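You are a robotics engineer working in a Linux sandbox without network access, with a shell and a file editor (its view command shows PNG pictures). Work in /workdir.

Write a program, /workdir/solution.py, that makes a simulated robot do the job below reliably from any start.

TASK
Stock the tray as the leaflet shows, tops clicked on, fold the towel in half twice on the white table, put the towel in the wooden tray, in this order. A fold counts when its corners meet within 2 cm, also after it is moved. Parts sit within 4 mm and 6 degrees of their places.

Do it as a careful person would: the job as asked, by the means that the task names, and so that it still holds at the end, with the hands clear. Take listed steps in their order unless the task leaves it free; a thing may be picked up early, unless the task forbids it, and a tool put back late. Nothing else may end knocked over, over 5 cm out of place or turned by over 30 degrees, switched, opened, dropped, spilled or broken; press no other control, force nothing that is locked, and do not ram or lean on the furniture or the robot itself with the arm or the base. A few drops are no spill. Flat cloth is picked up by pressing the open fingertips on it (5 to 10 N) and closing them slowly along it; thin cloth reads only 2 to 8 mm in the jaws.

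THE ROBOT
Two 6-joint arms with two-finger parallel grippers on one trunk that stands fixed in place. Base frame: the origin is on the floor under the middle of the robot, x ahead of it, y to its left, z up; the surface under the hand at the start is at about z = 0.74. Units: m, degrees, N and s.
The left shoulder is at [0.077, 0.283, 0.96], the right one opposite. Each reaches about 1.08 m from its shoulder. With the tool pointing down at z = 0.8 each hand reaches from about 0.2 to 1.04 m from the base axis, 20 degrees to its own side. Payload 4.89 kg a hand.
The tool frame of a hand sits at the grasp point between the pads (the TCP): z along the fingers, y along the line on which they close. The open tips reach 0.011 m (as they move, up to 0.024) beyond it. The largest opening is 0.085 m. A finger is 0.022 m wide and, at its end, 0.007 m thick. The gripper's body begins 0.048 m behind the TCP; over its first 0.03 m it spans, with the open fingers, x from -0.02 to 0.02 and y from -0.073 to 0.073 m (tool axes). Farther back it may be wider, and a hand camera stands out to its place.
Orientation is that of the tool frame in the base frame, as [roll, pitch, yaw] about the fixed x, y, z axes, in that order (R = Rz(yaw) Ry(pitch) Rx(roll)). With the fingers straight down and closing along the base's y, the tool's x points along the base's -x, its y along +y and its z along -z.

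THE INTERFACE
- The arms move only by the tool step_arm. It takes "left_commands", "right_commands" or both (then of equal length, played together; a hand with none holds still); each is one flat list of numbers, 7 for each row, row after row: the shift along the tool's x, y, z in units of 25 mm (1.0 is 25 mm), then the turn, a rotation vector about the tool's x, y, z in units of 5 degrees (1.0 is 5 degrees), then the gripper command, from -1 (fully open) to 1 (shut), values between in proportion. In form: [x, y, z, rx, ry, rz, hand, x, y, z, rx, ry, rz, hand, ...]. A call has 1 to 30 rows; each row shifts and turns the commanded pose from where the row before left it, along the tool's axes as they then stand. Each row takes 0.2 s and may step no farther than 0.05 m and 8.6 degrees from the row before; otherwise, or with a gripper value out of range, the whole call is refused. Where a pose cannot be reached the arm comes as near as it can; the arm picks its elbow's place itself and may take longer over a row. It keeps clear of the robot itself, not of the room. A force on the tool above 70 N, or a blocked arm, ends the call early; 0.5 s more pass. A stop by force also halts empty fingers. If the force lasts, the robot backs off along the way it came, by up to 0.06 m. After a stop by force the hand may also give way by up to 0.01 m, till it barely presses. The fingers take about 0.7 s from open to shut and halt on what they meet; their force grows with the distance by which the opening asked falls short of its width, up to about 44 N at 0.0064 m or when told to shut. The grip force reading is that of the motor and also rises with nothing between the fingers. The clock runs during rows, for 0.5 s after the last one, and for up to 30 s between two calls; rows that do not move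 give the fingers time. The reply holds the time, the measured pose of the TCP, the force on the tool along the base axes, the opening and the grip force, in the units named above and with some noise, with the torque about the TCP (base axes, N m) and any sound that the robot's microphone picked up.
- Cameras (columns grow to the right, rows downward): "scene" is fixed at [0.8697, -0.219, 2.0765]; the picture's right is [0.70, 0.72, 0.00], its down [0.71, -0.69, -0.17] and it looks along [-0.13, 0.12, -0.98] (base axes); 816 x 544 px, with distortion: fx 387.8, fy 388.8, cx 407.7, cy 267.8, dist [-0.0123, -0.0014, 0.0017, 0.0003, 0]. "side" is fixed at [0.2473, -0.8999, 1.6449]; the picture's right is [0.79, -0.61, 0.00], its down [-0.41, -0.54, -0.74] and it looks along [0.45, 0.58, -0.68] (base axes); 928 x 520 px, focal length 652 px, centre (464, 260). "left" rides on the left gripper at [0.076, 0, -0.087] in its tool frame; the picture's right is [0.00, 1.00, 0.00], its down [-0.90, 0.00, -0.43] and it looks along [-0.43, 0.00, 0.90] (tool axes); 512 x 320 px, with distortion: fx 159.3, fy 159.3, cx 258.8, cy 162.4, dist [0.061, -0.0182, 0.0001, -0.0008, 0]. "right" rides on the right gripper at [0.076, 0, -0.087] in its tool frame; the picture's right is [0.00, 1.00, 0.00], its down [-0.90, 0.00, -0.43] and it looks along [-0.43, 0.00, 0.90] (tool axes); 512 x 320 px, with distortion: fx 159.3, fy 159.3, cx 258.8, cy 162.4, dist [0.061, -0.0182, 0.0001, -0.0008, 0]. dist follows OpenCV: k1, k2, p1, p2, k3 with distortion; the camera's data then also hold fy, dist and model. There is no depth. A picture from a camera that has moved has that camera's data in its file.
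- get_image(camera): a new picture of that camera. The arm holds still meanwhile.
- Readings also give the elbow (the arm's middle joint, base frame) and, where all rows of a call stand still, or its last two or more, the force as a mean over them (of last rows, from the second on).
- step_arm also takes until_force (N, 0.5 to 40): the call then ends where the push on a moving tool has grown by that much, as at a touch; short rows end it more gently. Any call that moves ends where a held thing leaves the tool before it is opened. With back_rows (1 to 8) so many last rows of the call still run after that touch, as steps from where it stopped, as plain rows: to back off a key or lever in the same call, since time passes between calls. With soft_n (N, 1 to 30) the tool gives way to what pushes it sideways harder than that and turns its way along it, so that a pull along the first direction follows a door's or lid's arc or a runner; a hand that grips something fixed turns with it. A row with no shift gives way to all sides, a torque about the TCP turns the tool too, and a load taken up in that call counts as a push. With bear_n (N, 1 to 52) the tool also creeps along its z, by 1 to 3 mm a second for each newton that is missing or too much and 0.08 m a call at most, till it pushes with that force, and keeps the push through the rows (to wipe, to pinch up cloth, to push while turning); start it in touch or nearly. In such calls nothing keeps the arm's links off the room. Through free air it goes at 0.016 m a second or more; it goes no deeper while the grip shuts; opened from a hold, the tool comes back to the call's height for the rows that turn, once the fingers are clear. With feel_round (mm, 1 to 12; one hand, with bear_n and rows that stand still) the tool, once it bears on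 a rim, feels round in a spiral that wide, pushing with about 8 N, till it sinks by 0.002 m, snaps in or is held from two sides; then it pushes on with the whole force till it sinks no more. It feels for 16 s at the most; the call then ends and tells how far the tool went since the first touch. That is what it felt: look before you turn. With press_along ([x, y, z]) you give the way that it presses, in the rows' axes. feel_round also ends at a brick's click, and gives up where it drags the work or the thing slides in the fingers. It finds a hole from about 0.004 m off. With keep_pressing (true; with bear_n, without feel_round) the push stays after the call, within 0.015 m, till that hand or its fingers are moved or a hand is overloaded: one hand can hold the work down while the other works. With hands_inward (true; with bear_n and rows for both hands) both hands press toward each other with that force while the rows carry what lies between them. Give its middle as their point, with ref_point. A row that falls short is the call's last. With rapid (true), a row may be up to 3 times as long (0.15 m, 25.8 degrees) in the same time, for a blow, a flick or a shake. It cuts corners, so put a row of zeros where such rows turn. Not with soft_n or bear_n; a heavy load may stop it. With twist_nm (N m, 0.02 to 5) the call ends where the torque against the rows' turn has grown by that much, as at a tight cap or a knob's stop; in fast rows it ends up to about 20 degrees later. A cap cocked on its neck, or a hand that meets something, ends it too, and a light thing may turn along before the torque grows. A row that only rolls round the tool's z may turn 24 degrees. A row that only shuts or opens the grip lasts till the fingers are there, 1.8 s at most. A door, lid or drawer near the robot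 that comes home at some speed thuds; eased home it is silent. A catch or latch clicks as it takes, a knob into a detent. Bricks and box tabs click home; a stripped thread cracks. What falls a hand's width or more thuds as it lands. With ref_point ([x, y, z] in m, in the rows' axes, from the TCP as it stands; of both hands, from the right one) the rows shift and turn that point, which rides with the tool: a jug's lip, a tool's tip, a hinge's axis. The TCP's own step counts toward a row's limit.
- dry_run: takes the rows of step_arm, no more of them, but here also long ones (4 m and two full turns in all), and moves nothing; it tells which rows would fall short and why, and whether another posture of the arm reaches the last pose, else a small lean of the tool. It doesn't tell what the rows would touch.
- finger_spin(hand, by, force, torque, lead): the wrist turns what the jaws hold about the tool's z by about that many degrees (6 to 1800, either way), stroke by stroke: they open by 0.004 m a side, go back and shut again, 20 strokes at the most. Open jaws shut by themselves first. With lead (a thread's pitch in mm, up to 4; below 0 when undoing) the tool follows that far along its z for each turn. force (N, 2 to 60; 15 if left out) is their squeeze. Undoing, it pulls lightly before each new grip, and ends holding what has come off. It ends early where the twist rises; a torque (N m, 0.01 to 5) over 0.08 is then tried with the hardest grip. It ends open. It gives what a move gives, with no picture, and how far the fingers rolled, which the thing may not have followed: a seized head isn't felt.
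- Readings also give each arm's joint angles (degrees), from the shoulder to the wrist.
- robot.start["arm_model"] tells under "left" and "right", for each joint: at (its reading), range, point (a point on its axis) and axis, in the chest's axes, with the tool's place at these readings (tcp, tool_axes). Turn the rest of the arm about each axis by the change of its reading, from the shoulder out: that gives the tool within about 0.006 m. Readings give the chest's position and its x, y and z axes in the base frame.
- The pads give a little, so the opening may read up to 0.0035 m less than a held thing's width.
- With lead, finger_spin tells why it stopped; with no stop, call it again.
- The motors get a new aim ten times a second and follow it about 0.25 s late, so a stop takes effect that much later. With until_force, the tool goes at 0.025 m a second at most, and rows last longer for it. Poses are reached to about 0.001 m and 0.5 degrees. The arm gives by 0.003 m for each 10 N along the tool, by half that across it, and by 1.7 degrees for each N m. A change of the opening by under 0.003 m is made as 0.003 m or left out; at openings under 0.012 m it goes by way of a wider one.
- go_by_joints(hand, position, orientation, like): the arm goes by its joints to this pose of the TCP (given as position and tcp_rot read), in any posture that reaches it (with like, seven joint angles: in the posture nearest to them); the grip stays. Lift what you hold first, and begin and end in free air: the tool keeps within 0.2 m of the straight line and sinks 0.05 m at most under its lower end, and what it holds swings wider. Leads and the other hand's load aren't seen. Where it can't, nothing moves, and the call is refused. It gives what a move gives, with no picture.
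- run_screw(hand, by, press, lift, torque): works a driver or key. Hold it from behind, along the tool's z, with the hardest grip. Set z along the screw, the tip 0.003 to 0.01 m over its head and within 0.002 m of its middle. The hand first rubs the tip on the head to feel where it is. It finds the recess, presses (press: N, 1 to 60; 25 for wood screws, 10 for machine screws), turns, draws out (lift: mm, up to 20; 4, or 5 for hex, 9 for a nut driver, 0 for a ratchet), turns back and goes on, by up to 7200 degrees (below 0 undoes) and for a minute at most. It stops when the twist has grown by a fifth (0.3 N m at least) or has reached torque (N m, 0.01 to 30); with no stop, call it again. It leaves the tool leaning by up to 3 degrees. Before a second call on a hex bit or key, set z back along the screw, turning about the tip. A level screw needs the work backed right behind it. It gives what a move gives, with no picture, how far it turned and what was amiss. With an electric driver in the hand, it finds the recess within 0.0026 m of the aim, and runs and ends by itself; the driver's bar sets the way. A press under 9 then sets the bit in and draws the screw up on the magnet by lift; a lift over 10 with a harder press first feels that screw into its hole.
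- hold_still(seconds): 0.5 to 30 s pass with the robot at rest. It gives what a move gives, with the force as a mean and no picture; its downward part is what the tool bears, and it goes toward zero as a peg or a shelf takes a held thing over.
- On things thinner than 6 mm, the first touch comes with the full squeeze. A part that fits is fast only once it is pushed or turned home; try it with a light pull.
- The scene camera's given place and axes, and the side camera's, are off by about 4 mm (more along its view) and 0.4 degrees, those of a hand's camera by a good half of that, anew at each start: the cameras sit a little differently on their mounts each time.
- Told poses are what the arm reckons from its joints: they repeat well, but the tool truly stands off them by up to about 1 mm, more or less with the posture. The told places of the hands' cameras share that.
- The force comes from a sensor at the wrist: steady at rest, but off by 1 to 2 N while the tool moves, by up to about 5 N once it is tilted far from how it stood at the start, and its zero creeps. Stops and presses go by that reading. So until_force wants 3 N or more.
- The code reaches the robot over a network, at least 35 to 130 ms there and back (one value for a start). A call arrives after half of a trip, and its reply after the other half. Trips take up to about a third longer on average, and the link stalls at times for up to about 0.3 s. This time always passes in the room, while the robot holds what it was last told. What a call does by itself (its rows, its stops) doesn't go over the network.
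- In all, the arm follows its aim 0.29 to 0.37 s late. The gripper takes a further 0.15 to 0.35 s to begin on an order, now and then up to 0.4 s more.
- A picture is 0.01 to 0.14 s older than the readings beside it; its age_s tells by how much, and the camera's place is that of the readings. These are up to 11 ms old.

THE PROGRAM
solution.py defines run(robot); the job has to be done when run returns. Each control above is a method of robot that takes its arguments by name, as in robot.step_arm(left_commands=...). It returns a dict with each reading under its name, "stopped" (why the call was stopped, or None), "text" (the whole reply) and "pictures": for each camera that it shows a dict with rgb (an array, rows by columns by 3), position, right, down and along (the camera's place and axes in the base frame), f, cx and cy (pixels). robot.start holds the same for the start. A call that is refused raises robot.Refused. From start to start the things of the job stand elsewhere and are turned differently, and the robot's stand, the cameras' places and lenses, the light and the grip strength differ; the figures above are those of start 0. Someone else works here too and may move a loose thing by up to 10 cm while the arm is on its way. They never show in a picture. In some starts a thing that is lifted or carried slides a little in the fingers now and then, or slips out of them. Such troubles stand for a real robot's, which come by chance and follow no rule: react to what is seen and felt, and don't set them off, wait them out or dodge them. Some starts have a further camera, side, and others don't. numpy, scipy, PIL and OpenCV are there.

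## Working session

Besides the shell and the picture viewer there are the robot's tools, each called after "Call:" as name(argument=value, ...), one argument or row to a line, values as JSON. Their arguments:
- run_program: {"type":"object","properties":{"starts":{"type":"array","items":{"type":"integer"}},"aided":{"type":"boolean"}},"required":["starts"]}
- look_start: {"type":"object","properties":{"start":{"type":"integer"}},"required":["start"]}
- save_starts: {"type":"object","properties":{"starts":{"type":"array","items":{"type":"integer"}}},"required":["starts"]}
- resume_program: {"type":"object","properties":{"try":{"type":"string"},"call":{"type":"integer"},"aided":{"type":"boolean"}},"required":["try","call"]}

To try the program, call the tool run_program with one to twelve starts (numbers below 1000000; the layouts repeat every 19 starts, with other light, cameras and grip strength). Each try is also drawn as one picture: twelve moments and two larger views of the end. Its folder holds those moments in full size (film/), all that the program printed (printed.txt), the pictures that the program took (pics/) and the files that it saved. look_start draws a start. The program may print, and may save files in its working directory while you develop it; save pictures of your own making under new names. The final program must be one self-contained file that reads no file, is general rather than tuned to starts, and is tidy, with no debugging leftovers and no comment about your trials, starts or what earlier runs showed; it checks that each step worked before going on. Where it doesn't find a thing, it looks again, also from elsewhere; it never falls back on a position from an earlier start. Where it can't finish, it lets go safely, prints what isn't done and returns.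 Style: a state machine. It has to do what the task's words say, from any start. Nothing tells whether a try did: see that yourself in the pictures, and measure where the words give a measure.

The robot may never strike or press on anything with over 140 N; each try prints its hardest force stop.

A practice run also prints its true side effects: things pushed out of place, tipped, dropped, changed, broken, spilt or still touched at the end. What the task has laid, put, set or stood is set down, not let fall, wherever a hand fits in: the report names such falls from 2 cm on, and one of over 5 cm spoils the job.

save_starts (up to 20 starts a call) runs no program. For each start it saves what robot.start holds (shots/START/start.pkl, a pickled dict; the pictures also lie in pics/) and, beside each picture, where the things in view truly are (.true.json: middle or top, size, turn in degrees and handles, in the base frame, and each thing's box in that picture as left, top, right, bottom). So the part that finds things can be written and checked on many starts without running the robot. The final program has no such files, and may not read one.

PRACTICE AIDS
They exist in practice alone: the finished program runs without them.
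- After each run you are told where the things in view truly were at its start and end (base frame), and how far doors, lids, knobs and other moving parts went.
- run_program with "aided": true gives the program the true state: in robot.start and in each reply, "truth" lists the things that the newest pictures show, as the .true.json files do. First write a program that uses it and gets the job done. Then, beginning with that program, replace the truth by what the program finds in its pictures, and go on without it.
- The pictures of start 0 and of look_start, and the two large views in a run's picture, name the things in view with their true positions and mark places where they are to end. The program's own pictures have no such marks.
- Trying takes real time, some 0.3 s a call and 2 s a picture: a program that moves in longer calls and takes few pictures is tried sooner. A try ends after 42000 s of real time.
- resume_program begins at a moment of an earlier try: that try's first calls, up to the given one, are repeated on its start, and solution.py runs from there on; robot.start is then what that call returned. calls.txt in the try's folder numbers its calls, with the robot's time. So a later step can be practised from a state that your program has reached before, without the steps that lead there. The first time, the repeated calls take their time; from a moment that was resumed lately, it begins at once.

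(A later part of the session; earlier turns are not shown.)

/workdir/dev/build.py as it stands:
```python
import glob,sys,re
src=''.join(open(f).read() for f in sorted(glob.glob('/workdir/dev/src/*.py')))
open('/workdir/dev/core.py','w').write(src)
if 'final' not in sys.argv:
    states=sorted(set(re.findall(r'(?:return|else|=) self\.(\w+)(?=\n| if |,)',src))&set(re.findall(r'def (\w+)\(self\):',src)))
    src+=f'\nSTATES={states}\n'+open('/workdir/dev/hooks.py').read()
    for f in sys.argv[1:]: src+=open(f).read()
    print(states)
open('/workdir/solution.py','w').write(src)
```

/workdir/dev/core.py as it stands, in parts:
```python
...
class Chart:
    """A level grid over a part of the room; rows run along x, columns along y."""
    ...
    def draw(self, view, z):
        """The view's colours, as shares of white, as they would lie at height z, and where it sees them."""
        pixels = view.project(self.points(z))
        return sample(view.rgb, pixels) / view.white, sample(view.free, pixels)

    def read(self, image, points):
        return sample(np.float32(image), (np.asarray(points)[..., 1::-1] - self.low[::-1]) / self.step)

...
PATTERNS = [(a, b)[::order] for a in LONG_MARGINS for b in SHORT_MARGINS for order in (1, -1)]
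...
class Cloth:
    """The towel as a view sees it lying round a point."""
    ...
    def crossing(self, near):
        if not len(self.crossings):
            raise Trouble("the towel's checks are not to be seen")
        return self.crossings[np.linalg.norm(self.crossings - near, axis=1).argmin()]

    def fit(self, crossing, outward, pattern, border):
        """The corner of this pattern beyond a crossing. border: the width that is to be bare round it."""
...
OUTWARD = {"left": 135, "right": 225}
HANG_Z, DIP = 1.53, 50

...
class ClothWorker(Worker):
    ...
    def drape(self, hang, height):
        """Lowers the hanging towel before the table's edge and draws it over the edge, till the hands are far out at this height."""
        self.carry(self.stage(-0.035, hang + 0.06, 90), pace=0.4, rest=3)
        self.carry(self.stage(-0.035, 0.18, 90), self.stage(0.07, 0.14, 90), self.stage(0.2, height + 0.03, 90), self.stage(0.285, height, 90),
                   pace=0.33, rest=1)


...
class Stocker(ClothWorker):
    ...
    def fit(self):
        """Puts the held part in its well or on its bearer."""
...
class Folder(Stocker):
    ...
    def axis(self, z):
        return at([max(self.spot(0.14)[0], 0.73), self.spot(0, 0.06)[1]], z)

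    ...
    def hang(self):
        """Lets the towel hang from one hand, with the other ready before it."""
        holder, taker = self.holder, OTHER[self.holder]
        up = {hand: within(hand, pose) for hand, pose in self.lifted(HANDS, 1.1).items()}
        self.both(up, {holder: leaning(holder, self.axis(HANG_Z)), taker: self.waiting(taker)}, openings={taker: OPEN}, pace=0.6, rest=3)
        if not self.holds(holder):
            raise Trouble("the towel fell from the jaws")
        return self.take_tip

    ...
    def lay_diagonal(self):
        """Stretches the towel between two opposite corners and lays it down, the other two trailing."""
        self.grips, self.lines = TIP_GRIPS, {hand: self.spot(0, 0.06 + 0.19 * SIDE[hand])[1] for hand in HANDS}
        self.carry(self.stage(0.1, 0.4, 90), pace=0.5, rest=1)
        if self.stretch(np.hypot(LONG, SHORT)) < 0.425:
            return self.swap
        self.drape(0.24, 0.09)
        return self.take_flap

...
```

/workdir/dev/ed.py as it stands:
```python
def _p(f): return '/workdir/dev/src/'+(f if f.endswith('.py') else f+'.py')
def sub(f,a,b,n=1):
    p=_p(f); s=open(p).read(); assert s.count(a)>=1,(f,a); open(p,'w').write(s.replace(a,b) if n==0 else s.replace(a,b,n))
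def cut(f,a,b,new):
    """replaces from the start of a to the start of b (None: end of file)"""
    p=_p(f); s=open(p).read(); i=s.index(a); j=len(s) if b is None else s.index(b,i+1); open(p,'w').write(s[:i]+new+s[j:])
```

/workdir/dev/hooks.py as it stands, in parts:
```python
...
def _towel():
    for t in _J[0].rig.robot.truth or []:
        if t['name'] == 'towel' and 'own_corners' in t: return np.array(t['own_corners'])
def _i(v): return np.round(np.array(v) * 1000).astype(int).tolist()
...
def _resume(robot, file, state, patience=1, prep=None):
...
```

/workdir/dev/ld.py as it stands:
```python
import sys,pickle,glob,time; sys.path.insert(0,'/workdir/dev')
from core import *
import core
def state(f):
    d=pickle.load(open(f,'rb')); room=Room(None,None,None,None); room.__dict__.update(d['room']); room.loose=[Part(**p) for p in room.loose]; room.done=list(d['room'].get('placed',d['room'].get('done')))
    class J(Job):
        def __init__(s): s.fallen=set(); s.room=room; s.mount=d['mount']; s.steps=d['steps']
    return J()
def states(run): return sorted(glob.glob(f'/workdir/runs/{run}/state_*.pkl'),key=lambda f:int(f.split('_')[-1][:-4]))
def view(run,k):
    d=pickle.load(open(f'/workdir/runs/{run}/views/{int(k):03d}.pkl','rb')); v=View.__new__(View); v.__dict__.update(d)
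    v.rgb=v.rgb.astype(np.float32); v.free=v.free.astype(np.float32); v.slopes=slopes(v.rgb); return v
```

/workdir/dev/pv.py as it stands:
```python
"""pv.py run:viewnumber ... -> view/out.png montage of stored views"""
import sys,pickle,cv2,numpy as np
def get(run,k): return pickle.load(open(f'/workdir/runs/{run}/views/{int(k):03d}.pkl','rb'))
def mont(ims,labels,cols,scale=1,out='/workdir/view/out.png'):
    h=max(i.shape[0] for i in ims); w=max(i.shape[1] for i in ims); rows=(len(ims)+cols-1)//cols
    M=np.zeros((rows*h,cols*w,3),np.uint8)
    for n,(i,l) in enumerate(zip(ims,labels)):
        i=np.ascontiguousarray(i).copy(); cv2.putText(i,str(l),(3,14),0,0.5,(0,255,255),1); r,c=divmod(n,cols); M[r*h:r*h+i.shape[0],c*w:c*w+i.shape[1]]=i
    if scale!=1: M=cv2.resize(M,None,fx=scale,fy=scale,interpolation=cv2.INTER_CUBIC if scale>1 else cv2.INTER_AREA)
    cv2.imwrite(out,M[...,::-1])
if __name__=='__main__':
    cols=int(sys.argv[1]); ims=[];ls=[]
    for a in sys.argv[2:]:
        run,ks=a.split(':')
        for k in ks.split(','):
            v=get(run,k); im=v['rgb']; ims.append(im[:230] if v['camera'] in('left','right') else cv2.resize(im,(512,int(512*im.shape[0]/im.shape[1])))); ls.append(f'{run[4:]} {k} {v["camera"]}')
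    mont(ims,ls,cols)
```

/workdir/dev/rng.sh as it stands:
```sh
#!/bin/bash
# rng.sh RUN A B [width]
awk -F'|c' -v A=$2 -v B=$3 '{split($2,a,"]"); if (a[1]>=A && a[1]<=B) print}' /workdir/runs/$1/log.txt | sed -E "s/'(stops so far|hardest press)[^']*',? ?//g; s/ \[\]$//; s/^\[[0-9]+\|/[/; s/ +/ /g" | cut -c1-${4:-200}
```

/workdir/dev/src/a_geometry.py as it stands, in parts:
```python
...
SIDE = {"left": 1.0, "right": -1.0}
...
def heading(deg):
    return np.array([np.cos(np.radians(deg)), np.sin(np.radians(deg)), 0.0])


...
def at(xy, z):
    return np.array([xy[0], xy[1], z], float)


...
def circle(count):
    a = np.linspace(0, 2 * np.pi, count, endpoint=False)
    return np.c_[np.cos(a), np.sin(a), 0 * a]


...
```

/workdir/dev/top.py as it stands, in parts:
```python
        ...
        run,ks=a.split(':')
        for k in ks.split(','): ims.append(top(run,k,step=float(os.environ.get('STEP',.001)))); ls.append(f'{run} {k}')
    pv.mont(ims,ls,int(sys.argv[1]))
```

```bash
cd /workdir && python - <<'E'
import sys; sys.path.insert(0,'dev')
from ed import *
sub('g_clothworker','HANG_Z, DIP = 1.53, 50','HANG_Z = {"left": 1.58, "right": 1.53}\nDIP = 50')
sub('i_towel','self.axis(HANG_Z)','self.axis(HANG_Z[holder])',0)
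sub('i_towel','''        self.drape(0.24, 0.09)
''','''        self.lines = {hand: y - 0.02 * SIDE[hand] for hand, y in self.lines.items()}
        self.drape(0.24, 0.09)
''')
E
ls runs/013_start3/*.pkl | tail -22 | tr '\n' ' '; sed -n 288,297p runs/013_start3/calls.txt | cut -c1-150
cat > dev/r.py <<'E'
def run(robot): _resume(robot,'013_start3/state_294.pkl','lay_diagonal',1)
E
python dev/build.py dev/r.py >/dev/null
```

```text
runs/013_start3/state_256.pkl runs/013_start3/state_265.pkl runs/013_start3/state_281.pkl runs/013_start3/state_294.pkl runs/013_start3/state_303.pkl runs/013_start3/state_316.pkl runs/013_start3/state_325.pkl runs/013_start3/state_338.pkl runs/013_start3/state_347.pkl runs/013_start3/state_360.pkl runs/013_start3/state_369.pkl runs/013_start3/state_382.pkl runs/013_start3/state_391.pkl runs/013_start3/state_404.pkl runs/013_start3/state_41.pkl runs/013_start3/state_413.pkl runs/013_start3/state_426.pkl runs/013_start3/state_435.pkl runs/013_start3/state_448.pkl runs/013_start3/state_54.pkl runs/013_start3/state_70.pkl runs/013_start3/state_83.pkl 288 602.3 s get_image
289 604.2 s step_arm
290 604.2 s get_image
291 608.1 s step_arm
292 610.0 s step_arm
293 622.2 s step_arm
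294 622.3 s get_image
295 628.0 s step_arm
296 632.5 s step_arm
297 633.4 s step_arm
```

```bash
cd /workdir && cat >> dev/hooks.py <<'E'
def _auto(robot, cases, patience=1, prep=None):
    """cases: (run, call, state); picks the one whose time fits"""
    def when(run, call): return float(open(f'/workdir/runs/{run}/calls.txt').read().split('\n')[call - 1].split()[1])
    run, call, state = min(cases, key=lambda c: abs(when(*c[:2]) - robot.start['time']))
    _resume(robot, f'{run}/state_{call}.pkl', state, patience, prep)
E
grep -m1 "STATE lay_diagonal" runs/013_start1/log.txt runs/013_start17/log.txt; head -2 runs/013_start1/calls.txt
cat > dev/r.py <<'E'
def run(robot): _auto(robot,[('013_start3',294,'lay_diagonal'),('013_start1',329,'lay_diagonal')],1)
E
python dev/build.py dev/r.py >/dev/null; ls runs/013_start1/state_329.pkl
```

```text
runs/013_start1/log.txt:[1032|702|c329] STATE lay_diagonal []
runs/013_start17/log.txt:[992|633|c314] STATE lay_diagonal []
1 3.2 s step_arm
2 3.3 s get_image
runs/013_start1/state_329.pkl
```

Call:
resume_program(
  try="013_start3",
  call=294,
  aided=true,
)

```text
start 3: the program ran to its end; ended at 1431 s after 420 calls; force stops 0; side effects: class towel is still touched; picture: runs/014_start3/film.png
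truly, at the start (base frame, m): oil cruet middle [0.581, 0.152, 0.791], turned 176.0 degrees; vinegar cruet middle [0.51, 0.206, 0.791], turned -77.0 degrees; salt shaker middle [0.926, 0.135, 0.77], turned -90.0 degrees; pepper shaker middle [0.507, 0.385, 0.77], turned 2.0 degrees; pourer middle [0.601, 0.436, 0.75], turned 146.0 degrees; pourer middle [0.438, 0.206, 0.75], turned -179.0 degrees; shaker top middle [0.816, 0.172, 0.748], turned 141.0 degrees; shaker top middle [0.816, 0.328, 0.748], turned 159.0 degrees; towel middle [0.581, -0.039, 0.763], its own corners [[0.563, -0.152, 0.741], [0.649, -0.088, 0.741], [0.644, 0.097, 0.769], [0.516, -0.048, 0.743]], 23% lying open; white table top [0.784, -0.12, 0.74], turned -90.0 degrees; wooden tray top [0.585, -0.415, 0.746], turned -90.0 degrees; pourer holder middle [0.534, 0.295, 0.75], turned -90.0 degrees; wooden tray middle [0.619, -0.415, 0.753], turned -90.0 degrees; leaflet middle [0.91, -0.223, 0.873], turned -90.0 degrees
truly, at the end (base frame, m): oil cruet middle [0.722, -0.316, 0.797], turned -170.0 degrees; vinegar cruet middle [0.722, -0.382, 0.797], turned -62.0 degrees; salt shaker middle [0.722, -0.448, 0.776], turned -76.0 degrees; pepper shaker middle [0.721, -0.514, 0.776], turned 17.0 degrees; pourer middle [0.722, -0.382, 0.862], turned 173.0 degrees; pourer middle [0.722, -0.316, 0.862], turned -169.0 degrees; shaker top middle [0.722, -0.448, 0.807], turned 156.0 degrees; shaker top middle [0.721, -0.514, 0.807], turned 169.0 degrees; towel middle [0.672, -0.041, 0.979], its own corners [[0.703, 0.018, 0.981], [0.627, -0.031, 1.236], [0.556, -0.1, 0.827], [0.72, -0.043, 0.741]], 16% lying open; white table top [0.784, -0.12, 0.74], turned -90.0 degrees; wooden tray top [0.585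, -0.415, 0.746], turned -90.0 degrees; leaflet middle [0.91, -0.223, 0.873], turned -90.0 degrees; pourer holder middle [0.534, 0.295, 0.75], turned -90.0 degrees; wooden tray middle [0.619, -0.415, 0.753], turned -90.0 degrees
the towel does not come to lie flat
the towel's checks are not to be seen
Not done: a fold of the towel, a fold of the towel, the towel in the tray
no clear way for the left hand
```

Call:
resume_program(
  try="013_start1",
  call=329,
  aided=true,
)

```text
start 1: the program ran to its end; ended at 1209 s after 229 calls; force stops 0; side effects: none; picture: runs/015_start1/film.png
truly, at the start (base frame, m): oil cruet middle [0.703, 0.537, 0.791], turned 29.0 degrees; vinegar cruet middle [0.661, 0.291, 0.791], turned 114.0 degrees; salt shaker middle [0.627, 0.528, 0.77], turned 64.0 degrees; pepper shaker middle [0.926, 0.526, 0.77], turned -91.0 degrees; pourer middle [0.669, 0.357, 0.75], turned -114.0 degrees; pourer middle [0.566, 0.343, 0.75], turned 164.0 degrees; shaker top middle [0.793, 0.456, 0.748], turned 33.0 degrees; shaker top middle [0.874, 0.35, 0.748], turned -27.0 degrees; towel middle [0.723, 0.095, 0.76], its own corners [[0.738, -0.029, 0.741], [0.795, 0.055, 0.741], [0.803, 0.218, 0.741], [0.573, 0.114, 0.742]], 29% lying open; white table top [0.884, 0.03, 0.74], turned -90.0 degrees; wooden tray top [0.685, -0.265, 0.746], turned -90.0 degrees; pourer holder middle [0.634, 0.445, 0.75], turned -90.0 degrees; wooden tray middle [0.719, -0.265, 0.753], turned -90.0 degrees
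truly, at the end (base frame, m): oil cruet middle [0.822, -0.166, 0.797], turned 44.0 degrees; vinegar cruet middle [0.822, -0.232, 0.797], turned 128.0 degrees; salt shaker middle [0.822, -0.298, 0.776], turned 78.0 degrees; pepper shaker middle [0.822, -0.363, 0.776], turned -77.0 degrees; pourer middle [0.822, -0.232, 0.862], turned 176.0 degrees; pourer middle [0.822, -0.166, 0.862], turned -172.0 degrees; shaker top middle [0.822, -0.363, 0.807], turned 50.0 degrees; shaker top middle [0.822, -0.298, 0.807], turned -2.0 degrees; towel middle [0.756, 0.121, 0.77], its own corners [[0.707, 0.125, 0.8], [0.697, 0.121, 0.741], [0.692, 0.159, 0.741], [0.839, 0.158, 0.741]], 15% lying open; white table top [0.884, 0.03, 0.74], turned -90.0 degrees; wooden tray top [0.685, -0.265, 0.746], turned -90.0 degrees
the corners of the fold do not meet
the towel got away on its way (None)
Not done: a fold of the towel, a fold of the towel, the towel in the tray
```

```bash
cd /workdir; ls -d runs/01[4-9]*; for r in runs/01[45]*; do echo == $r; stat -c '%w %y' $r/log.txt; grep -v -E "step_arm|view" $r/log.txt | cut -c1-170 | head -70; done
```

```text
runs/014_start3
runs/015_start1
== runs/014_start3
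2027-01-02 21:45:53.649577618 +0000 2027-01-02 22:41:07.797736055 +0000
[865|622|c0] STATE lay_diagonal []
[914|633|c3]   stretch 507
[954|643|c6]   TRUE [[274,-190,110],[270,14,1],[269,313,77],[183,180,1]] L:c2[27, 2, 8] R:c0[19, 0, -21]
[954|643|c6] STATE take_flap []
[977|650|c12]   corner 168.0 [617, 154, 742] (0.015, 0.0075) flaw 0 c3 err [2, -1, 1]
[1008|659|c15]   pinch right True [651, 147, 742] 2.0
[1009|659|c16]   TRUE [[288,-168,46],[236,16,1],[274,314,17],[197,183,1]] L:c2[27, 1, 9] R:c3[2, 20, 0]
[1009|659|c16] STATE spread []
[1039|668|c19]   stretch 195
[1105|686|c24]   TRUE [[18,-129,1],[60,160,1],[174,116,154],[181,-86,147]] L:c2[28, -2, 6] R:c3[4, 15, 18]
[1105|686|c24] STATE leave_flat []
[1128|692|c28]   TRUE [[18,-129,1],[60,160,1],[258,121,28],[247,-94,17]]
[1128|692|c28] STATE take_edge []
[1132|695|c31]   corner 135 [496, 125, 741] (0.039, 0.0305) flaw 48 c1 err [1, -2, 0]
[1132|695|c31]   corner 225 [453, -163, 741] (0.0305, 0.0075) flaw 43 c0 err [0, -1, 0]
[1156|705|c38]   flattened 135 [420, 108, 741] near [422, 106, 741] c1 err [-8, 4, 18]
[1156|705|c38]   flattened 225 [425, -184, 741] near [425, -187, 741] c0 err [1, 2, 0]
[1176|713|c45]   flattened 135 [419, 110, 741] near [424, 109, 741] c1 err [-10, 2, 19]
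[1176|713|c45]   flattened 225 [421, -180, 741] near [422, -182, 741] c0 err [2, 1, 6]
[1194|725|c50]   scoop True [2.0, 1.7]
[1196|725|c51]   TRUE [[-3,-148,19],[-13,129,32],[240,151,1],[206,-83,18]] L:c1[0, 0, -28] R:c0[19, 0, -17]
[1196|725|c51] STATE lay_out []
[1224|732|c54]   stretch 259
[1265|744|c58]   TRUE [[283,-155,22],[285,136,40],[5,172,-113],[7,-110,-129]] L:c1[0, 0, -29] R:c0[19, 0, -17]
[1265|744|c58] STATE fold_over []
[1266|744|c59]   flattened 45.0 [752, 162, 741] near [746, 114, 741] c1 err [32, 59, -39]
[1267|744|c60]   flattened -45.0 [733, -228, 741] near [743, -183, 741] c0 err [15, -40, -21]
[1289|750|c63]   corner 135 [473, 136, 741] (0.039, 0.015) flaw 13 c2 err [-1, 0, 0]
[1289|750|c63]   corner 225 [462, -148, 741] (0.015, 0.0075) flaw 188 c3 err [4, 4, 0]
[1291|750|c64]   TRUE [[194,-153,175],[194,134,193],[39,169,1],[23,-119,1]] L:c1[0, 0, -29] R:c0[19, 0, -17]
[1291|750|c64] STATE leave_flat []
[1318|757|c68]   TRUE [[281,-151,1],[304,136,10],[39,169,1],[23,-119,1]]
[1318|757|c68] STATE take_edge []
[1322|761|c71]   corner 135 [474, 137, 741] (0.039, 0.015) flaw 35 c2 err [0, 1, 0]
[1322|761|c71]   corner 225 [459, -150, 741] (0.015, 0.0075) flaw 17 c3 err [1, 2, 0]
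[1343|770|c78]   flattened 135 [421, 107, 741] near [423, 107, 741] c2 err [2, -1, 0]
[1343|770|c78]   flattened 225 [420, -185, 741] near [422, -185, 741] c3 err [-1, -6, 2]
[1360|782|c83]   scoop True [1.7, 1.7]
[1361|782|c84]   TRUE [[245,-163,1],[250,125,11],[3,136,14],[-1,-143,18]] L:c2[17, 0, -9] R:c3[10, 0, -13]
[1361|782|c84] STATE lay_out []
[1386|789|c87]   stretch 262
[1422|801|c91]   TRUE [[-10,-152,-135],[3,138,-128],[285,147,18],[286,-149,23]] L:c2[17, 0, -10] R:c3[10, 0, -12]
[1422|801|c91] STATE fold_over []
[1423|801|c92]   flattened 45.0 [738, 162, 741] near [745, 113, 741] c2 err [18, 48, -17]
[1424|801|c93]   flattened -45.0 [737, -228, 741] near [746, -187, 741] c3 err [16, -46, -22]
[1445|807|c96]   corner 135 [461, 72, 741] (0.039, 0.015) flaw 196 c1 err [5, -36, 0]
[1445|807|c96]   corner 225 [456, -186, 741] (0.0305, 0.0075) flaw 26 c0 err [2, -1, 0]
[1447|807|c97]   TRUE [[19,-152,1],[21,141,1],[195,145,169],[194,-150,173]] L:c2[17, 1, -9] R:c3[11, 0, -13]
[1447|807|c97] STATE leave_flat []
[1469|814|c101]   TRUE [[19,-152,1],[21,141,1],[283,144,1],[285,-149,1]]
[1469|814|c101] STATE take_edge []
[1473|818|c104]   corner 135 [459, 107, 741] (0.039, 0.0305) flaw 38 c1 err [3, -1, 0]
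[1473|818|c104]   corner 225 [456, -186, 741] (0.0305, 0.0075) flaw 28 c0 err [2, -1, 0]
[1495|826|c111]   flattened 135 [420, 113, 741] near [422, 113, 741] c1 err [-4, 1, 14]
[1495|826|c111]   flattened 225 [420, -178, 741] near [423, -180, 741] c0 err [1, 1, 7]
[1514|838|c116]   scoop True [2.0, 1.7]
[1515|838|c117]   TRUE [[-2,-143,18],[-9,137,27],[241,153,1],[249,-141,1]] L:c1[7, 0, -24] R:c0[17, 0, -15]
[1515|838|c117] STATE lay_out []
[1547|846|c120]   stretch 257
[1593|857|c124]   TRUE [[283,-150,22],[282,143,33],[-2,177,-115],[2,-116,-134]] L:c1[7, 0, -24] R:c0[19, 0, -15]
[1593|857|c124] STATE fold_over []
[1593|857|c125]   flattened 45.0 [750, 167, 741] near [742, 115, 741] c1 err [33, 57, -32]
[1595|857|c126]   flattened -45.0 [733, -224, 741] near [743, -179, 741] c0 err [15, -41, -21]
[1617|863|c129]   corner 135 [469, 132, 741] (0.039, 0.015) flaw 18 c2 err [-2, 0, 0]
[1617|863|c129]   corner 225 [463, -157, 741] (0.015, 0.0075) flaw 103 c3 err [4, 5, 0]
[1619|863|c130]   TRUE [[194,-151,173],[194,141,185],[36,165,1],[24,-129,1]] L:c1[7, 0, -24] R:c0[19, 0, -15]
[1619|863|c130] STATE leave_flat []
[1643|870|c134]   TRUE [[281,-147,1],[295,142,14],[38,167,1],[24,-128,1]]
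[1643|870|c134] STATE take_edge []
[1647|874|c137]   corner 135 [472, 135, 741] (0.039, 0.015) flaw 14 c2 err [-1, 1, 0]
== runs/015_start1
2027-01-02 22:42:57.281741289 +0000 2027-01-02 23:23:51.905858636 +0000
[807|703|c0] STATE lay_diagonal []
[837|713|c3]   stretch 506
[862|723|c6]   TRUE [[273,-195,125],[161,-38,1],[268,321,122],[180,174,2]] L:c2[28, 1, -37] R:c0[19, 0, -37]
[862|723|c6] STATE take_flap []
[879|730|c12]   corner 192.0 [695, 80, 742] (0.039, 0.0305) flaw 0 c1 err [0, 0, 1]
[906|740|c15]   pinch left True [730, 87, 742] 2.0
[907|740|c16]   TRUE [[277,-196,63],[178,-36,1],[320,311,1],[181,174,2]] L:c1[-1, -18, -1] R:c0[20, 0, -37]
[907|740|c16] STATE spread []
[934|748|c19]   stretch 219
[993|767|c24]   TRUE [[183,-132,197],[180,94,157],[48,76,7],[156,-194,2]] L:c1[-2, -19, 11] R:c0[19, 0, -37]
[993|767|c24] STATE leave_flat []
[1025|778|c28]   TRUE [[290,-116,61],[250,83,21],[51,76,7],[159,-194,2]]
[1025|778|c28] STATE take_edge []
[1030|781|c31]   corner 135 [586, 193, 741] (0.039, 0.015) flaw 39 c2 err [0, -1, -6]
[1030|781|c31]   corner 225 [693, -68, 741] (0.015, 0.0075) flaw 75 c3 err [-1, 8, -1]
[1060|793|c38]   flattened 135 [531, 276, 741] near [535, 278, 741] c2 err [-5, -3, -6]
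[1079|802|c45]   flattened 135 [522, 263, 741] near [523, 263, 741] c2 err [-1, -1, -5]
[1096|814|c50]   scoop True [1.6, 1.6]
[1097|814|c51]   TRUE [[190,-145,2],[243,109,3],[5,143,11],[-8,-129,28]] L:c2[20, 1, -5] R:c3[4, -1, -23]
[1097|814|c51] STATE lay_out []
[1123|822|c54]   stretch 263
[1176|840|c59]   TRUE [[33,-179,3],[14,108,1],[194,155,164],[195,-140,186]] L:c2[21, 1, -7] R:c3[3, -1, -24]
[1176|840|c59] STATE leave_flat []
[1195|847|c63]   TRUE [[34,-179,2],[18,109,1],[278,142,1],[295,-143,1]]
[1195|847|c63] STATE take_edge []
[1198|850|c66]   corner 135 [555, 230, 741] (0.039, 0.0305) flaw 26 c1 err [2, 3, 0]
[1198|850|c66]   corner 225 [570, -60, 741] (0.0305, 0.0075) flaw 49 c0 err [1, 1, -1]
[1220|861|c73]   flattened 135 [523, 266, 741] near [524, 266, 741] c1 err [1, 5, 4]
[1220|861|c73]   flattened 225 [521, -28, 741] near [521, -28, 741] c0 err [1, 0, -2]
[1239|870|c80]   flattened 135 [520, 265, 741] near [523, 264, 741] c1 err [-1, 7, 10]
[1239|870|c80]   flattened 225 [519, -27, 741] near [521, -28, 741] c0 err [-1, 1, 8]
[1257|882|c85]   scoop True [2.0, 1.6]
[1259|882|c86]   TRUE [[-2,-144,21],[-11,130,30],[239,162,1],[246,-124,1]] L:c1[-1, 1, -25] R:c0[17, -1, -17]
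[1259|882|c86] STATE lay_out []
[1289|890|c89]   stretch 263
[1336|902|c93]   TRUE [[286,-151,24],[283,136,35],[-11,168,-122],[-5,-125,-133]] L:c1[0, 1, -26] R:c0[18, 0, -18]
[1336|902|c93] STATE fold_over []
[1337|902|c94]   flattened 45.0 [798, 264, 741] near [842, 265, 741] c1 err [-20, 10, -34]
[1338|902|c95]   flattened -45.0 [836, -25, 741] near [846, -29, 741] c0 err [15, 8, -24]
[1362|908|c98]   corner 135 [576, 278, 741] (0.039, 0.015) flaw 1 c2 err [1, -5, 0]
[1362|908|c98]   corner 225 [565, -8, 741] (0.015, 0.0075) flaw 54 c3 err [-1, 1, -1]
[1400|917|c102]   TRUE [[0,-133,17],[-9,155,-1],[30,165,1],[33,-127,1]]
[1400|917|c102] STATE check_fold []
[1405|921|c105]   uppermost 135 [526, 275, 744] [39, 30] flaw 2 c1 err [0, 2, 5]
[1405|921|c105]   uppermost 225 [534, -15, 744] [30, 8] flaw 53 c0 err [1, 2, 0]
[1405|921|c105] TROUBLE in check_fold the corners of the fold do not meet
[1405|921|c105] STATE regroup []
[1406|922|c106] STATE gather []
[1434|940|c115]   pinch left True [647, 106] 2.3
[1434|940|c115] STATE hang []
[1462|948|c118]   TRUE [[195,38,677],[260,91,649],[224,54,536],[263,-1,560]] L:c0[135, -23, 58]
[1462|948|c118] STATE take_tip []
[1489|954|c125]   lowest_end ([751, 158, 1297], 266, 'c2 err [-9, -15, 21]') [46, 71, 90]
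[1565|972|c129]   TRUE [[195,40,676],[261,91,650],[233,49,539],[257,2,558]] L:c0[136, -20, 58] R:c2[35, 5, -3]
[1565|972|c129] STATE swap []
[1589|978|c131] STATE hang []
[1604|981|c133]   TRUE [[155,102,479],[140,104,447],[210,75,754],[187,62,746]] R:c2[36, 5, -4]
[1604|981|c133] STATE take_tip []
[1630|988|c140]   lowest_end ([728, 223, 1188], 343, 'c0 err [36, -1, -30]') [56, 49, 80]
[1699|1005|c144]   TRUE [[158,119,479],[144,121,446],[210,75,754],[187,63,746]] L:c0[-14, 3, -57] R:c2[36, 5, -4]
[1699|1005|c144] STATE swap []
[1723|1010|c146] STATE hang []
[1741|1014|c148]   TRUE [[187,72,866],[151,65,858],[286,13,492],[300,30,462]] L:c0[-19, 11, -46]
[1741|1014|c148] STATE take_tip []
[1770|1021|c155]   lowest_end ([719, 130, 1193], 374, 'c2 err [-102, 1, -39]') [47, 75, 141]
[1849|1039|c159]   TRUE [[187,72,866],[152,64,858],[286,5,491],[288,67,462]] L:c0[-19, 11, -46] R:c2[-20, -27, 77]
[1849|1039|c159] STATE swap []
[1878|1045|c161] STATE hang []
[1890|1048|c163]   TRUE [[234,88,395],[289,80,421],[248,79,736],[217,92,716]] R:c2[54, -13, 31]
[1890|1048|c163] STATE take_tip []
```

```bash
cd /workdir; grep -v -E "step_arm|view" runs/014_start3/log.txt | sed -E 's/^\[[0-9]+\|/[/; s/ +/ /g' | cut -c1-150 | sed -n '70,200p' | grep -E "TRUE|TROUBLE|corner|lowest|pinch|stretch"
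```

```text
[874|c137] corner 135 [472, 135, 741] (0.039, 0.015) flaw 14 c2 err [-1, 1, 0]
[874|c137] corner 225 [463, -156, 741] (0.015, 0.0075) flaw 91 c3 err [4, 5, 0]
[912|c164] TRUE [[226,-165,1],[244,125,13],[-6,144,24],[-18,-132,37]] L:c2[16, 0, -22] R:c3[0, 0, -37]
[919|c167] stretch 257
[937|c172] TRUE [[50,-167,1],[40,123,1],[195,151,182],[193,-139,199]] L:c2[18, 1, -22] R:c3[0, 1, -36]
[948|c176] TRUE [[50,-167,1],[40,124,1],[287,148,15],[305,-138,1]]
[951|c179] corner 135 [480, 91, 741] (0.039, 0.0305) flaw 60 c1 err [5, 0, 0]
[951|c179] corner 225 [487, -201, 741] (0.0305, 0.0075) flaw 3 c0 err [2, -1, 0]
[972|c192] TRUE [[-5,-144,22],[-12,133,30],[223,165,18],[238,-124,1]] L:c1[1, 0, -27] R:c0[17, 0, -20]
[980|c195] stretch 259
[992|c199] TRUE [[285,-153,28],[285,137,38],[-4,171,-117],[4,-120,-131]] L:c1[0, 0, -27] R:c0[18, 0, -20]
[998|c204] corner 135 [479, 131, 741] (0.039, 0.015) flaw 11 c2 err [0, -1, 0]
[998|c204] corner 225 [474, -156, 741] (0.015, 0.0075) flaw 165 c3 err [4, 4, 0]
[998|c205] TRUE [[193,-152,179],[194,137,190],[44,165,1],[35,-127,1]] L:c1[1, 1, -27] R:c0[18, 1, -21]
[1004|c209] TRUE [[289,-147,1],[298,136,8],[47,167,1],[36,-125,1]]
[1008|c212] corner 135 [484, 134, 741] (0.039, 0.015) flaw 0 c2 err [2, 0, 0]
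[1008|c212] corner 225 [472, -157, 741] (0.015, 0.0075) flaw 46 c3 err [1, 1, 0]
[1029|c225] TRUE [[241,-157,1],[233,126,8],[-4,140,22],[-7,-142,24]] L:c2[16, 0, -19] R:c3[8, 1, -21]
[1036|c228] stretch 261
[1048|c232] TRUE [[-7,-155,-137],[-1,139,-134],[285,141,26],[285,-149,30]] L:c2[16, 0, -20] R:c3[8, 0, -21]
[1055|c237] corner 135 [476, 70, 741] (0.039, 0.0305) flaw 130 c1 err [4, -38, 0]
[1055|c237] corner 225 [473, -185, 741] (0.0305, 0.0075) flaw 51 c0 err [2, 1, 0]
[1055|c238] TRUE [[36,-153,1],[37,141,1],[194,146,178],[194,-149,182]] L:c2[17, 0, -19] R:c3[9, 0, -20]
[1062|c242] TRUE [[34,-154,1],[34,140,1],[287,145,4],[287,-150,4]]
[1066|c245] corner 135 [473, 108, 741] (0.039, 0.0305) flaw 44 c1 err [4, 1, 0]
[1066|c245] corner 225 [471, -187, 741] (0.0305, 0.0075) flaw 8 c0 err [2, 0, 0]
[1066|c245] TROUBLE in take_edge the towel does not come to lie flat
[1066|c245] TROUBLE in take_edge the towel does not come to lie flat
[1082|c254] pinch left True [599, -36] 2.4
[1090|c257] TRUE [[323,34,655],[345,88,649],[377,28,709],[410,12,734]] L:c2[87, -3, 99]
[1096|c264] lowest_end ([792, 51, 1413], 153, 'c1 err [13, 1, 24]') [59, 53, 44]
[1121|c268] TRUE [[327,34,701],[369,108,674],[375,33,708],[407,14,733]] L:c0[112, -14, 57] R:c1[17, -1, 6]
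[1131|c272] TRUE [[319,15,582],[300,62,761],[388,95,378],[254,91,303]] R:c1[23, -1, -7]
[1137|c279] lowest_end ([700, 54, 1048], 470, 'c3 err [6, -5, 6]') [87, 77, 53]
[1155|c283] TRUE [[324,18,581],[299,62,761],[381,119,378],[283,84,305]] L:c3[22, -1, -3] R:c1[23, 0, -8]
[1166|c286] stretch 525
[1176|c289] TRUE [[184,-40,1],[270,-200,94],[98,166,4],[270,321,90]] L:c3[23, 0, -4] R:c1[22, 0, -7]
[1182|c295] corner 168.0 [530, 131, 742] (0.015, 0.039) flaw 0 c2 err [-1, -1, -2]
[1192|c298] pinch right True [565, 124, 742] 1.7
[1192|c299] TRUE [[184,-41,1],[339,-192,1],[120,160,1],[275,321,30]] L:c3[22, -1, -4] R:c2[0, 10, 0]
[1201|c302] stretch 251
[1220|c307] TRUE [[67,173,1],[25,-116,2],[172,-113,156],[182,138,156]] L:c3[18, -1, 5] R:c2[6, 23, 11]
[1226|c311] TRUE [[79,181,1],[32,-110,2],[292,-145,15],[273,110,47]]
[1229|c314] corner 135 [517, 147, 741] (0.0075, 0.0305) flaw 17 c0 err [3, -1, 0]
[1229|c314] corner 225 [469, -142, 741] (0.0305, 0.039) flaw 43 c1 err [2, 1, -1]
[1259|c334] TRUE [[-12,136,31],[-2,-146,18],[248,-144,15],[256,133,1]] L:c0[7, -1, -30] R:c1[17, 0, -14]
[1266|c337] stretch 254
[1278|c341] TRUE [[282,140,35],[285,-150,21],[4,-122,-130],[-10,163,-123]] L:c0[8, 0, -27] R:c1[17, 0, -15]
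[1284|c346] corner 135 [484, 128, 741] (0.0075, 0.015) flaw 1 c3 err [1, -2, 0]
[1284|c346] corner 225 [483, -155, 741] (0.015, 0.039) flaw 169 c2 err [12, 4, 0]
[1284|c347] TRUE [[193,141,187],[193,-148,174],[36,-126,1],[48,163,1]] L:c0[9, 0, -28] R:c1[16, 1, -14]
[1291|c351] TRUE [[292,142,1],[287,-149,1],[36,-126,1],[48,163,1]]
[1295|c354] corner 135 [485, 129, 741] (0.0075, 0.015) flaw 0 c3 err [2, -1, 0]
[1295|c354] corner 225 [475, -157, 741] (0.015, 0.039) flaw 26 c2 err [4, 2, 0]
[1316|c367] TRUE [[230,135,1],[235,-157,1],[-10,-141,29],[-12,138,30]] L:c3[12, 0, -30] R:c2[7, 0, -26]
[1323|c370] stretch 258
[1335|c374] TRUE [[-12,146,-117],[-3,-147,-119],[286,-148,35],[285,143,37]] L:c3[12, 0, -29] R:c2[8, 0, -25]
[1341|c379] corner 135 [484, 120, 741] (0.0075, 0.0305) flaw 10 c0 err [1, 0, 0]
[1341|c379] corner 225 [484, -135, 741] (0.0305, 0.039) flaw 73 c1 err [5, 38, 0]
[1341|c380] TRUE [[48,153,1],[44,-140,1],[193,-147,184],[194,145,189]] L:c3[12, 0, -29] R:c2[8, 0, -25]
[1353|c384] TRUE [[49,151,1],[48,-143,1],[299,-146,1],[304,145,1]]
[1357|c387] corner 135 [486, 119, 741] (0.0075, 0.0305) flaw 2 c0 err [2, 1, 0]
[1357|c387] corner 225 [487, -175, 741] (0.0305, 0.039) flaw 49 c1 err [4, 1, 0]
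[1378|c400] TRUE [[-2,143,20],[-9,-141,26],[232,-153,1],[239,139,1]] L:c0[15, 0, -16] R:c1[11, 1, -24]
[1385|c403] stretch 255
[1397|c407] TRUE [[284,146,23],[285,-145,30],[0,-152,-136],[-8,143,-137]] L:c0[15, 0, -17] R:c1[10, 0, -23]
[1397|c409] TROUBLE in flattened the towel's checks are not to be seen
[1397|c409] TROUBLE in fold_over the towel's checks are not to be seen
```

```bash
cd /workdir && grep -v -E "step_arm|view" runs/015_start1/log.txt | sed -E 's/^\[[0-9]+\|/[/; s/ +/ /g' | cut -c1-150 | sed -n '70,200p' | grep -E "TRUE|TROUBLE|corner|lowest|pinch|stretch"; grep -E "c(59|60|62|63|92|93|95|96|94|97|98)\].*view" runs/014_start3/log.txt runs/015_start1/log.txt
```

```text
[1055|c170] lowest_end ([758, 212, 1148], 382, 'c0 err [-9, 0, 13]') [70, 41, 67]
[1077|c174] TRUE [[212,114,398],[276,75,421],[247,80,736],[216,93,716]] L:c1[6, -3, 35] R:c2[54, -12, 30]
[1086|c178] TRUE [[173,79,821],[221,43,803],[233,29,452],[230,32,498]] L:c1[18, -12, 18]
[1093|c185] lowest_end ([763, 143, 1204], 364, 'c2 err [-18, 9, 9]') [47, 31, 62]
[1106|c189] TRUE [[172,79,821],[221,42,803],[229,25,454],[238,34,499]] L:c1[18, -13, 18] R:c3[-18, 1, -9]
[1115|c193] TRUE [[192,118,353],[155,50,450],[197,60,763],[135,61,617]] R:c2[27, -1, -22]
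[1122|c200] lowest_end ([719, 240, 1099], 431, 'c0 err [-1, 6, 6]') [21, 35, 30]
[1136|c204] TRUE [[188,124,351],[151,53,450],[197,60,763],[135,58,618]] L:c0[26, 0, -16] R:c2[27, 0, -22]
[1148|c207] stretch 506
[1158|c210] TRUE [[266,317,102],[159,148,2],[269,-198,111],[190,-57,1]] L:c0[28, 0, -18] R:c2[26, 0, -23]
[1164|c216] corner 168.0 [696, 266, 742] (0.0305, 0.039) flaw 3 c1 err [3, 0, 0]
[1178|c219] pinch right True [730, 259, 742] 0.8
[1178|c220] TRUE [[272,318,43],[173,141,1],[300,-199,1],[191,-56,1]] L:c0[28, 0, -18] R:c1[5, 21, -3]
[1188|c223] TROUBLE in stretch the towel got away on its way (None)
[1188|c223] TROUBLE in spread the towel got away on its way (None)
[1188|c223] TROUBLE in spread the towel got away on its way (None)
runs/014_start3/log.txt:[1266|744|c59]     view 16 left
runs/014_start3/log.txt:[1267|744|c60]     view 17 right
runs/014_start3/log.txt:[1288|750|c62]     view 18 left
runs/014_start3/log.txt:[1289|750|c63]     view 19 right
runs/014_start3/log.txt:[1423|801|c92]     view 28 left
runs/014_start3/log.txt:[1424|801|c93]     view 29 right
runs/014_start3/log.txt:[1444|807|c95]     view 30 left
runs/014_start3/log.txt:[1445|807|c96]     view 31 right
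runs/014_start3/log.txt:[1447|807|c97]     view 32 scene
runs/015_start1/log.txt:[1176|840|c59]     view 15 scene
runs/015_start1/log.txt:[1195|847|c63]     view 16 scene
runs/015_start1/log.txt:[1336|902|c93]     view 24 scene
runs/015_start1/log.txt:[1337|902|c94]     view 25 left
runs/015_start1/log.txt:[1338|902|c95]     view 26 right
runs/015_start1/log.txt:[1360|908|c97]     view 27 left
runs/015_start1/log.txt:[1362|908|c98]     view 28 right
```

```bash
cd /workdir && cat > dev/cv.py <<'E'
"""cv.py cols run:k,k -> raw view beside its rectified towel picture with crossings and true corners"""
import sys; sys.path.insert(0,'/workdir/dev')
from ld import *
import pv,os
def both(run,k,z=float(os.environ.get('Z',.741)),step=.00125):
    v=view(run,k); t=[t for t in (v.truth or []) if t['name']=='towel']
    m=v.position+v.axes[2]*0 if False else v.position
    ch=Chart(m[:2]-.2,m[:2]+.2,step); col,seen=ch.draw(v,z); im=np.uint8(np.clip(col*200*(.5+.5*seen[...,None]),0,255))
    im=np.ascontiguousarray(im[::-1,::-1]); P=lambda p:(int(im.shape[1]-1-(p[1]-ch.low[1])/step),int(im.shape[0]-1-(p[0]-ch.low[0])/step))
    for p in Cloth(v,at(m,z)).crossings: cv2.circle(im,P(p),2,(0,0,255),-1)
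    for i,p in enumerate(t[0]['own_corners'] if t else []): cv2.circle(im,P(p),3,(0,160,0),1); cv2.putText(im,str(i),(P(p)[0]+4,P(p)[1]),0,.4,(0,160,0),1)
    return np.hstack([cv2.resize(v.rgb.astype(np.uint8),(im.shape[0]*512//320,im.shape[0])),im]) if not os.environ.get('TOP') else im
ims=[];ls=[]
for a in sys.argv[2:]:
    run,ks=a.split(':')
    for k in ks.split(','): ims.append(both(run,k)); ls.append(f'{run} {k}')
pv.mont(ims,ls,int(sys.argv[1]))
E
python dev/cv.py 2 014_start3:16,17,18,19,30,31
```

```text
(no output)
```

View /workdir/view/out.png

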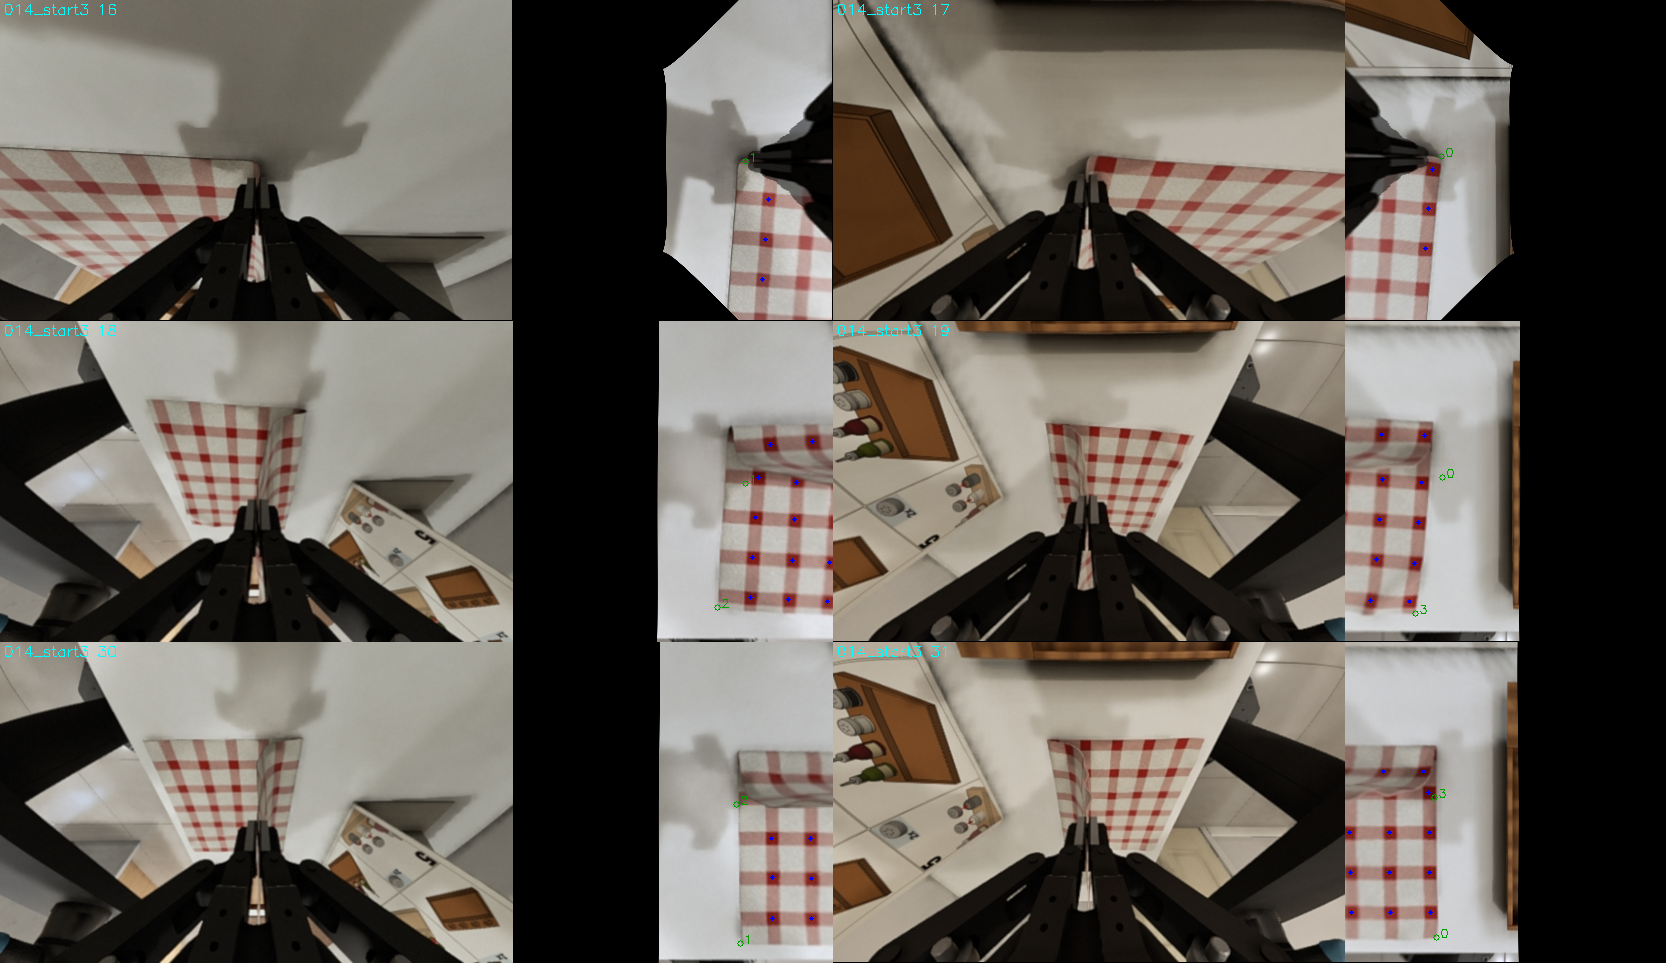

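```bash
cd /workdir && cat > /tmp/t.py <<'E'
import sys; sys.path.insert(0,'/workdir/dev')
from ld import *
import pv
ims=[];ls=[]
for run,k,o in (('014_start3',18,135),('014_start3',19,225),('014_start3',30,135),('014_start3',31,225),('015_start1',27,135),('015_start1',28,225)):
    v=view(run,k); c=np.array([t for t in v.truth if t['name']=='towel'][0]['own_corners']); p=c[(c@heading(o)).argmax()]
    cl=Cloth(v,at(p,.741),.12); col,_=cl.chart.draw(v,.741)
    a=np.uint8(np.clip(col*200,0,255)); b=np.repeat(np.uint8(cl.red*255)[...,None],3,2); b[cl.red>.25,2]=0
    im=np.vstack([a[::-1,::-1][:160],b[::-1,::-1][:160]]); ims.append(im); ls.append(f'{k}')
    cr=cl.crossing(1000*heading(o)[:2]); print(k,np.round((p[:2]-cr)*1000),[(pt,cl.fit(cr,o,pt,.02).flaw) for pt in PATTERNS])
pv.mont(ims,ls,3,2)
E
python /tmp/t.py; grep -n "def tints" -A22 dev/src/*.py
```

```text
18 [-12.  41.] [((0.0075, 0.015), np.int64(486)), ((0.015, 0.0075), np.int64(543)), ((0.0075, 0.0305), np.int64(767)), ((0.0305, 0.0075), np.int64(258)), ((0.039, 0.015), np.int64(24)), ((0.015, 0.039), np.int64(938)), ((0.039, 0.0305), np.int64(307)), ((0.0305, 0.039), np.int64(646))]
19 [-15.  -7.] [((0.0075, 0.015), np.int64(336)), ((0.015, 0.0075), np.int64(191)), ((0.0075, 0.0305), np.int64(640)), ((0.0305, 0.0075), np.int64(495)), ((0.039, 0.015), np.int64(719)), ((0.015, 0.039), np.int64(742)), ((0.039, 0.0305), np.int64(1030)), ((0.0305, 0.039), np.int64(1045))]
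30 [-32.  40.] [((0.0075, 0.015), np.int64(642)), ((0.015, 0.0075), np.int64(755)), ((0.0075, 0.0305), np.int64(650)), ((0.0305, 0.0075), np.int64(482)), ((0.039, 0.015), np.int64(204)), ((0.015, 0.039), np.int64(834)), ((0.039, 0.0305), np.int64(217)), ((0.0305, 0.039), np.int64(550))]
31 [-32.  -7.] [((0.0075, 0.015), np.int64(442)), ((0.015, 0.0075), np.int64(228)), ((0.0075, 0.0305), np.int64(750)), ((0.0305, 0.0075), np.int64(38)), ((0.039, 0.015), np.int64(275)), ((0.015, 0.039), np.int64(786)), ((0.039, 0.0305), np.int64(577)), ((0.0305, 0.039), np.int64(595))]
27 [-15.  44.] [((0.0075, 0.015), np.int64(423)), ((0.015, 0.0075), np.int64(476)), ((0.0075, 0.0305), np.int64(728)), ((0.0305, 0.0075), np.int64(211)), ((0.039, 0.015), np.int64(5)), ((0.015, 0.039), np.int64(890)), ((0.039, 0.0305), np.int64(298)), ((0.0305, 0.039), np.int64(637))]
28 [-15.  -7.] [((0.0075, 0.015), np.int64(123)), ((0.015, 0.0075), np.int64(44)), ((0.0075, 0.0305), np.int64(445)), ((0.0305, 0.0075), np.int64(339)), ((0.039, 0.015), np.int64(580)), ((0.015, 0.039), np.int64(583)), ((0.039, 0.0305), np.int64(901)), ((0.0305, 0.039), np.int64(877))]
dev/src/b_vision.py:25:def tints(colours):
dev/src/b_vision.py-26-    """How much each colour, given as a share of the table's white, looks like each material."""
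dev/src/b_vision.py-27-    r, g, b = np.moveaxis(colours, -1, 0)
dev/src/b_vision.py-28-    top = colours.max(axis=-1) + 0.03
dev/src/b_vision.py-29-    hue = (g - b) / (np.maximum(r - b, 0) + 0.02)
dev/src/b_vision.py-30-    return {"wood": ramp((r - b) / top, 0.2, 0.35) * ramp(hue, 0.2, 0.33) * ramp(hue, 0.95, 0.8),
dev/src/b_vision.py-31-            "towel": ramp((r - g) / top, 0.08, 0.18) * ramp(hue, 0.36, 0.24),
dev/src/b_vision.py-32-            "oil": ramp((g - b) / top, 0.15, 0.35) * ramp(hue, 0.8, 1.0),
dev/src/b_vision.py-33-            "vinegar": ramp((r - g) / top, 0.2, 0.35) * ramp(hue, 0.25, 0.1),
dev/src/b_vision.py-34-            "black": ramp(top, 0.5, 0.3) * ramp(np.ptp(colours, axis=-1), 0.17, 0.09)}
dev/src/b_vision.py-35-
dev/src/b_vision.py-36-
dev/src/b_vision.py-37-class View:
dev/src/b_vision.py-38-    """A picture with its camera. mount: the camera's shift (m) and turn (rad) from where it is told to be."""
dev/src/b_vision.py-39-
dev/src/b_vision.py-40-    def __init__(self, picture, mount):
dev/src/b_vision.py-41-        self.rgb = picture["rgb"].astype(np.float32)
dev/src/b_vision.py-42-        self.told = np.array(picture["position"]), np.array([picture[k] for k in ("right", "down", "along")])
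dev/src/b_vision.py-43-        self.focal = np.array([picture["f"], picture.get("fy", picture["f"])])
dev/src/b_vision.py-44-        self.middle = np.array([picture["cx"], picture["cy"]])
dev/src/b_vision.py-45-        self.dist = np.zeros(5) if picture.get("dist") is None else np.array(picture["dist"], float)
dev/src/b_vision.py-46-        self.free = np.ones(self.rgb.shape[:2], np.float32)
dev/src/b_vision.py-47-        self.slopes, self.white = slopes(self.rgb), table_white(self.rgb)
```

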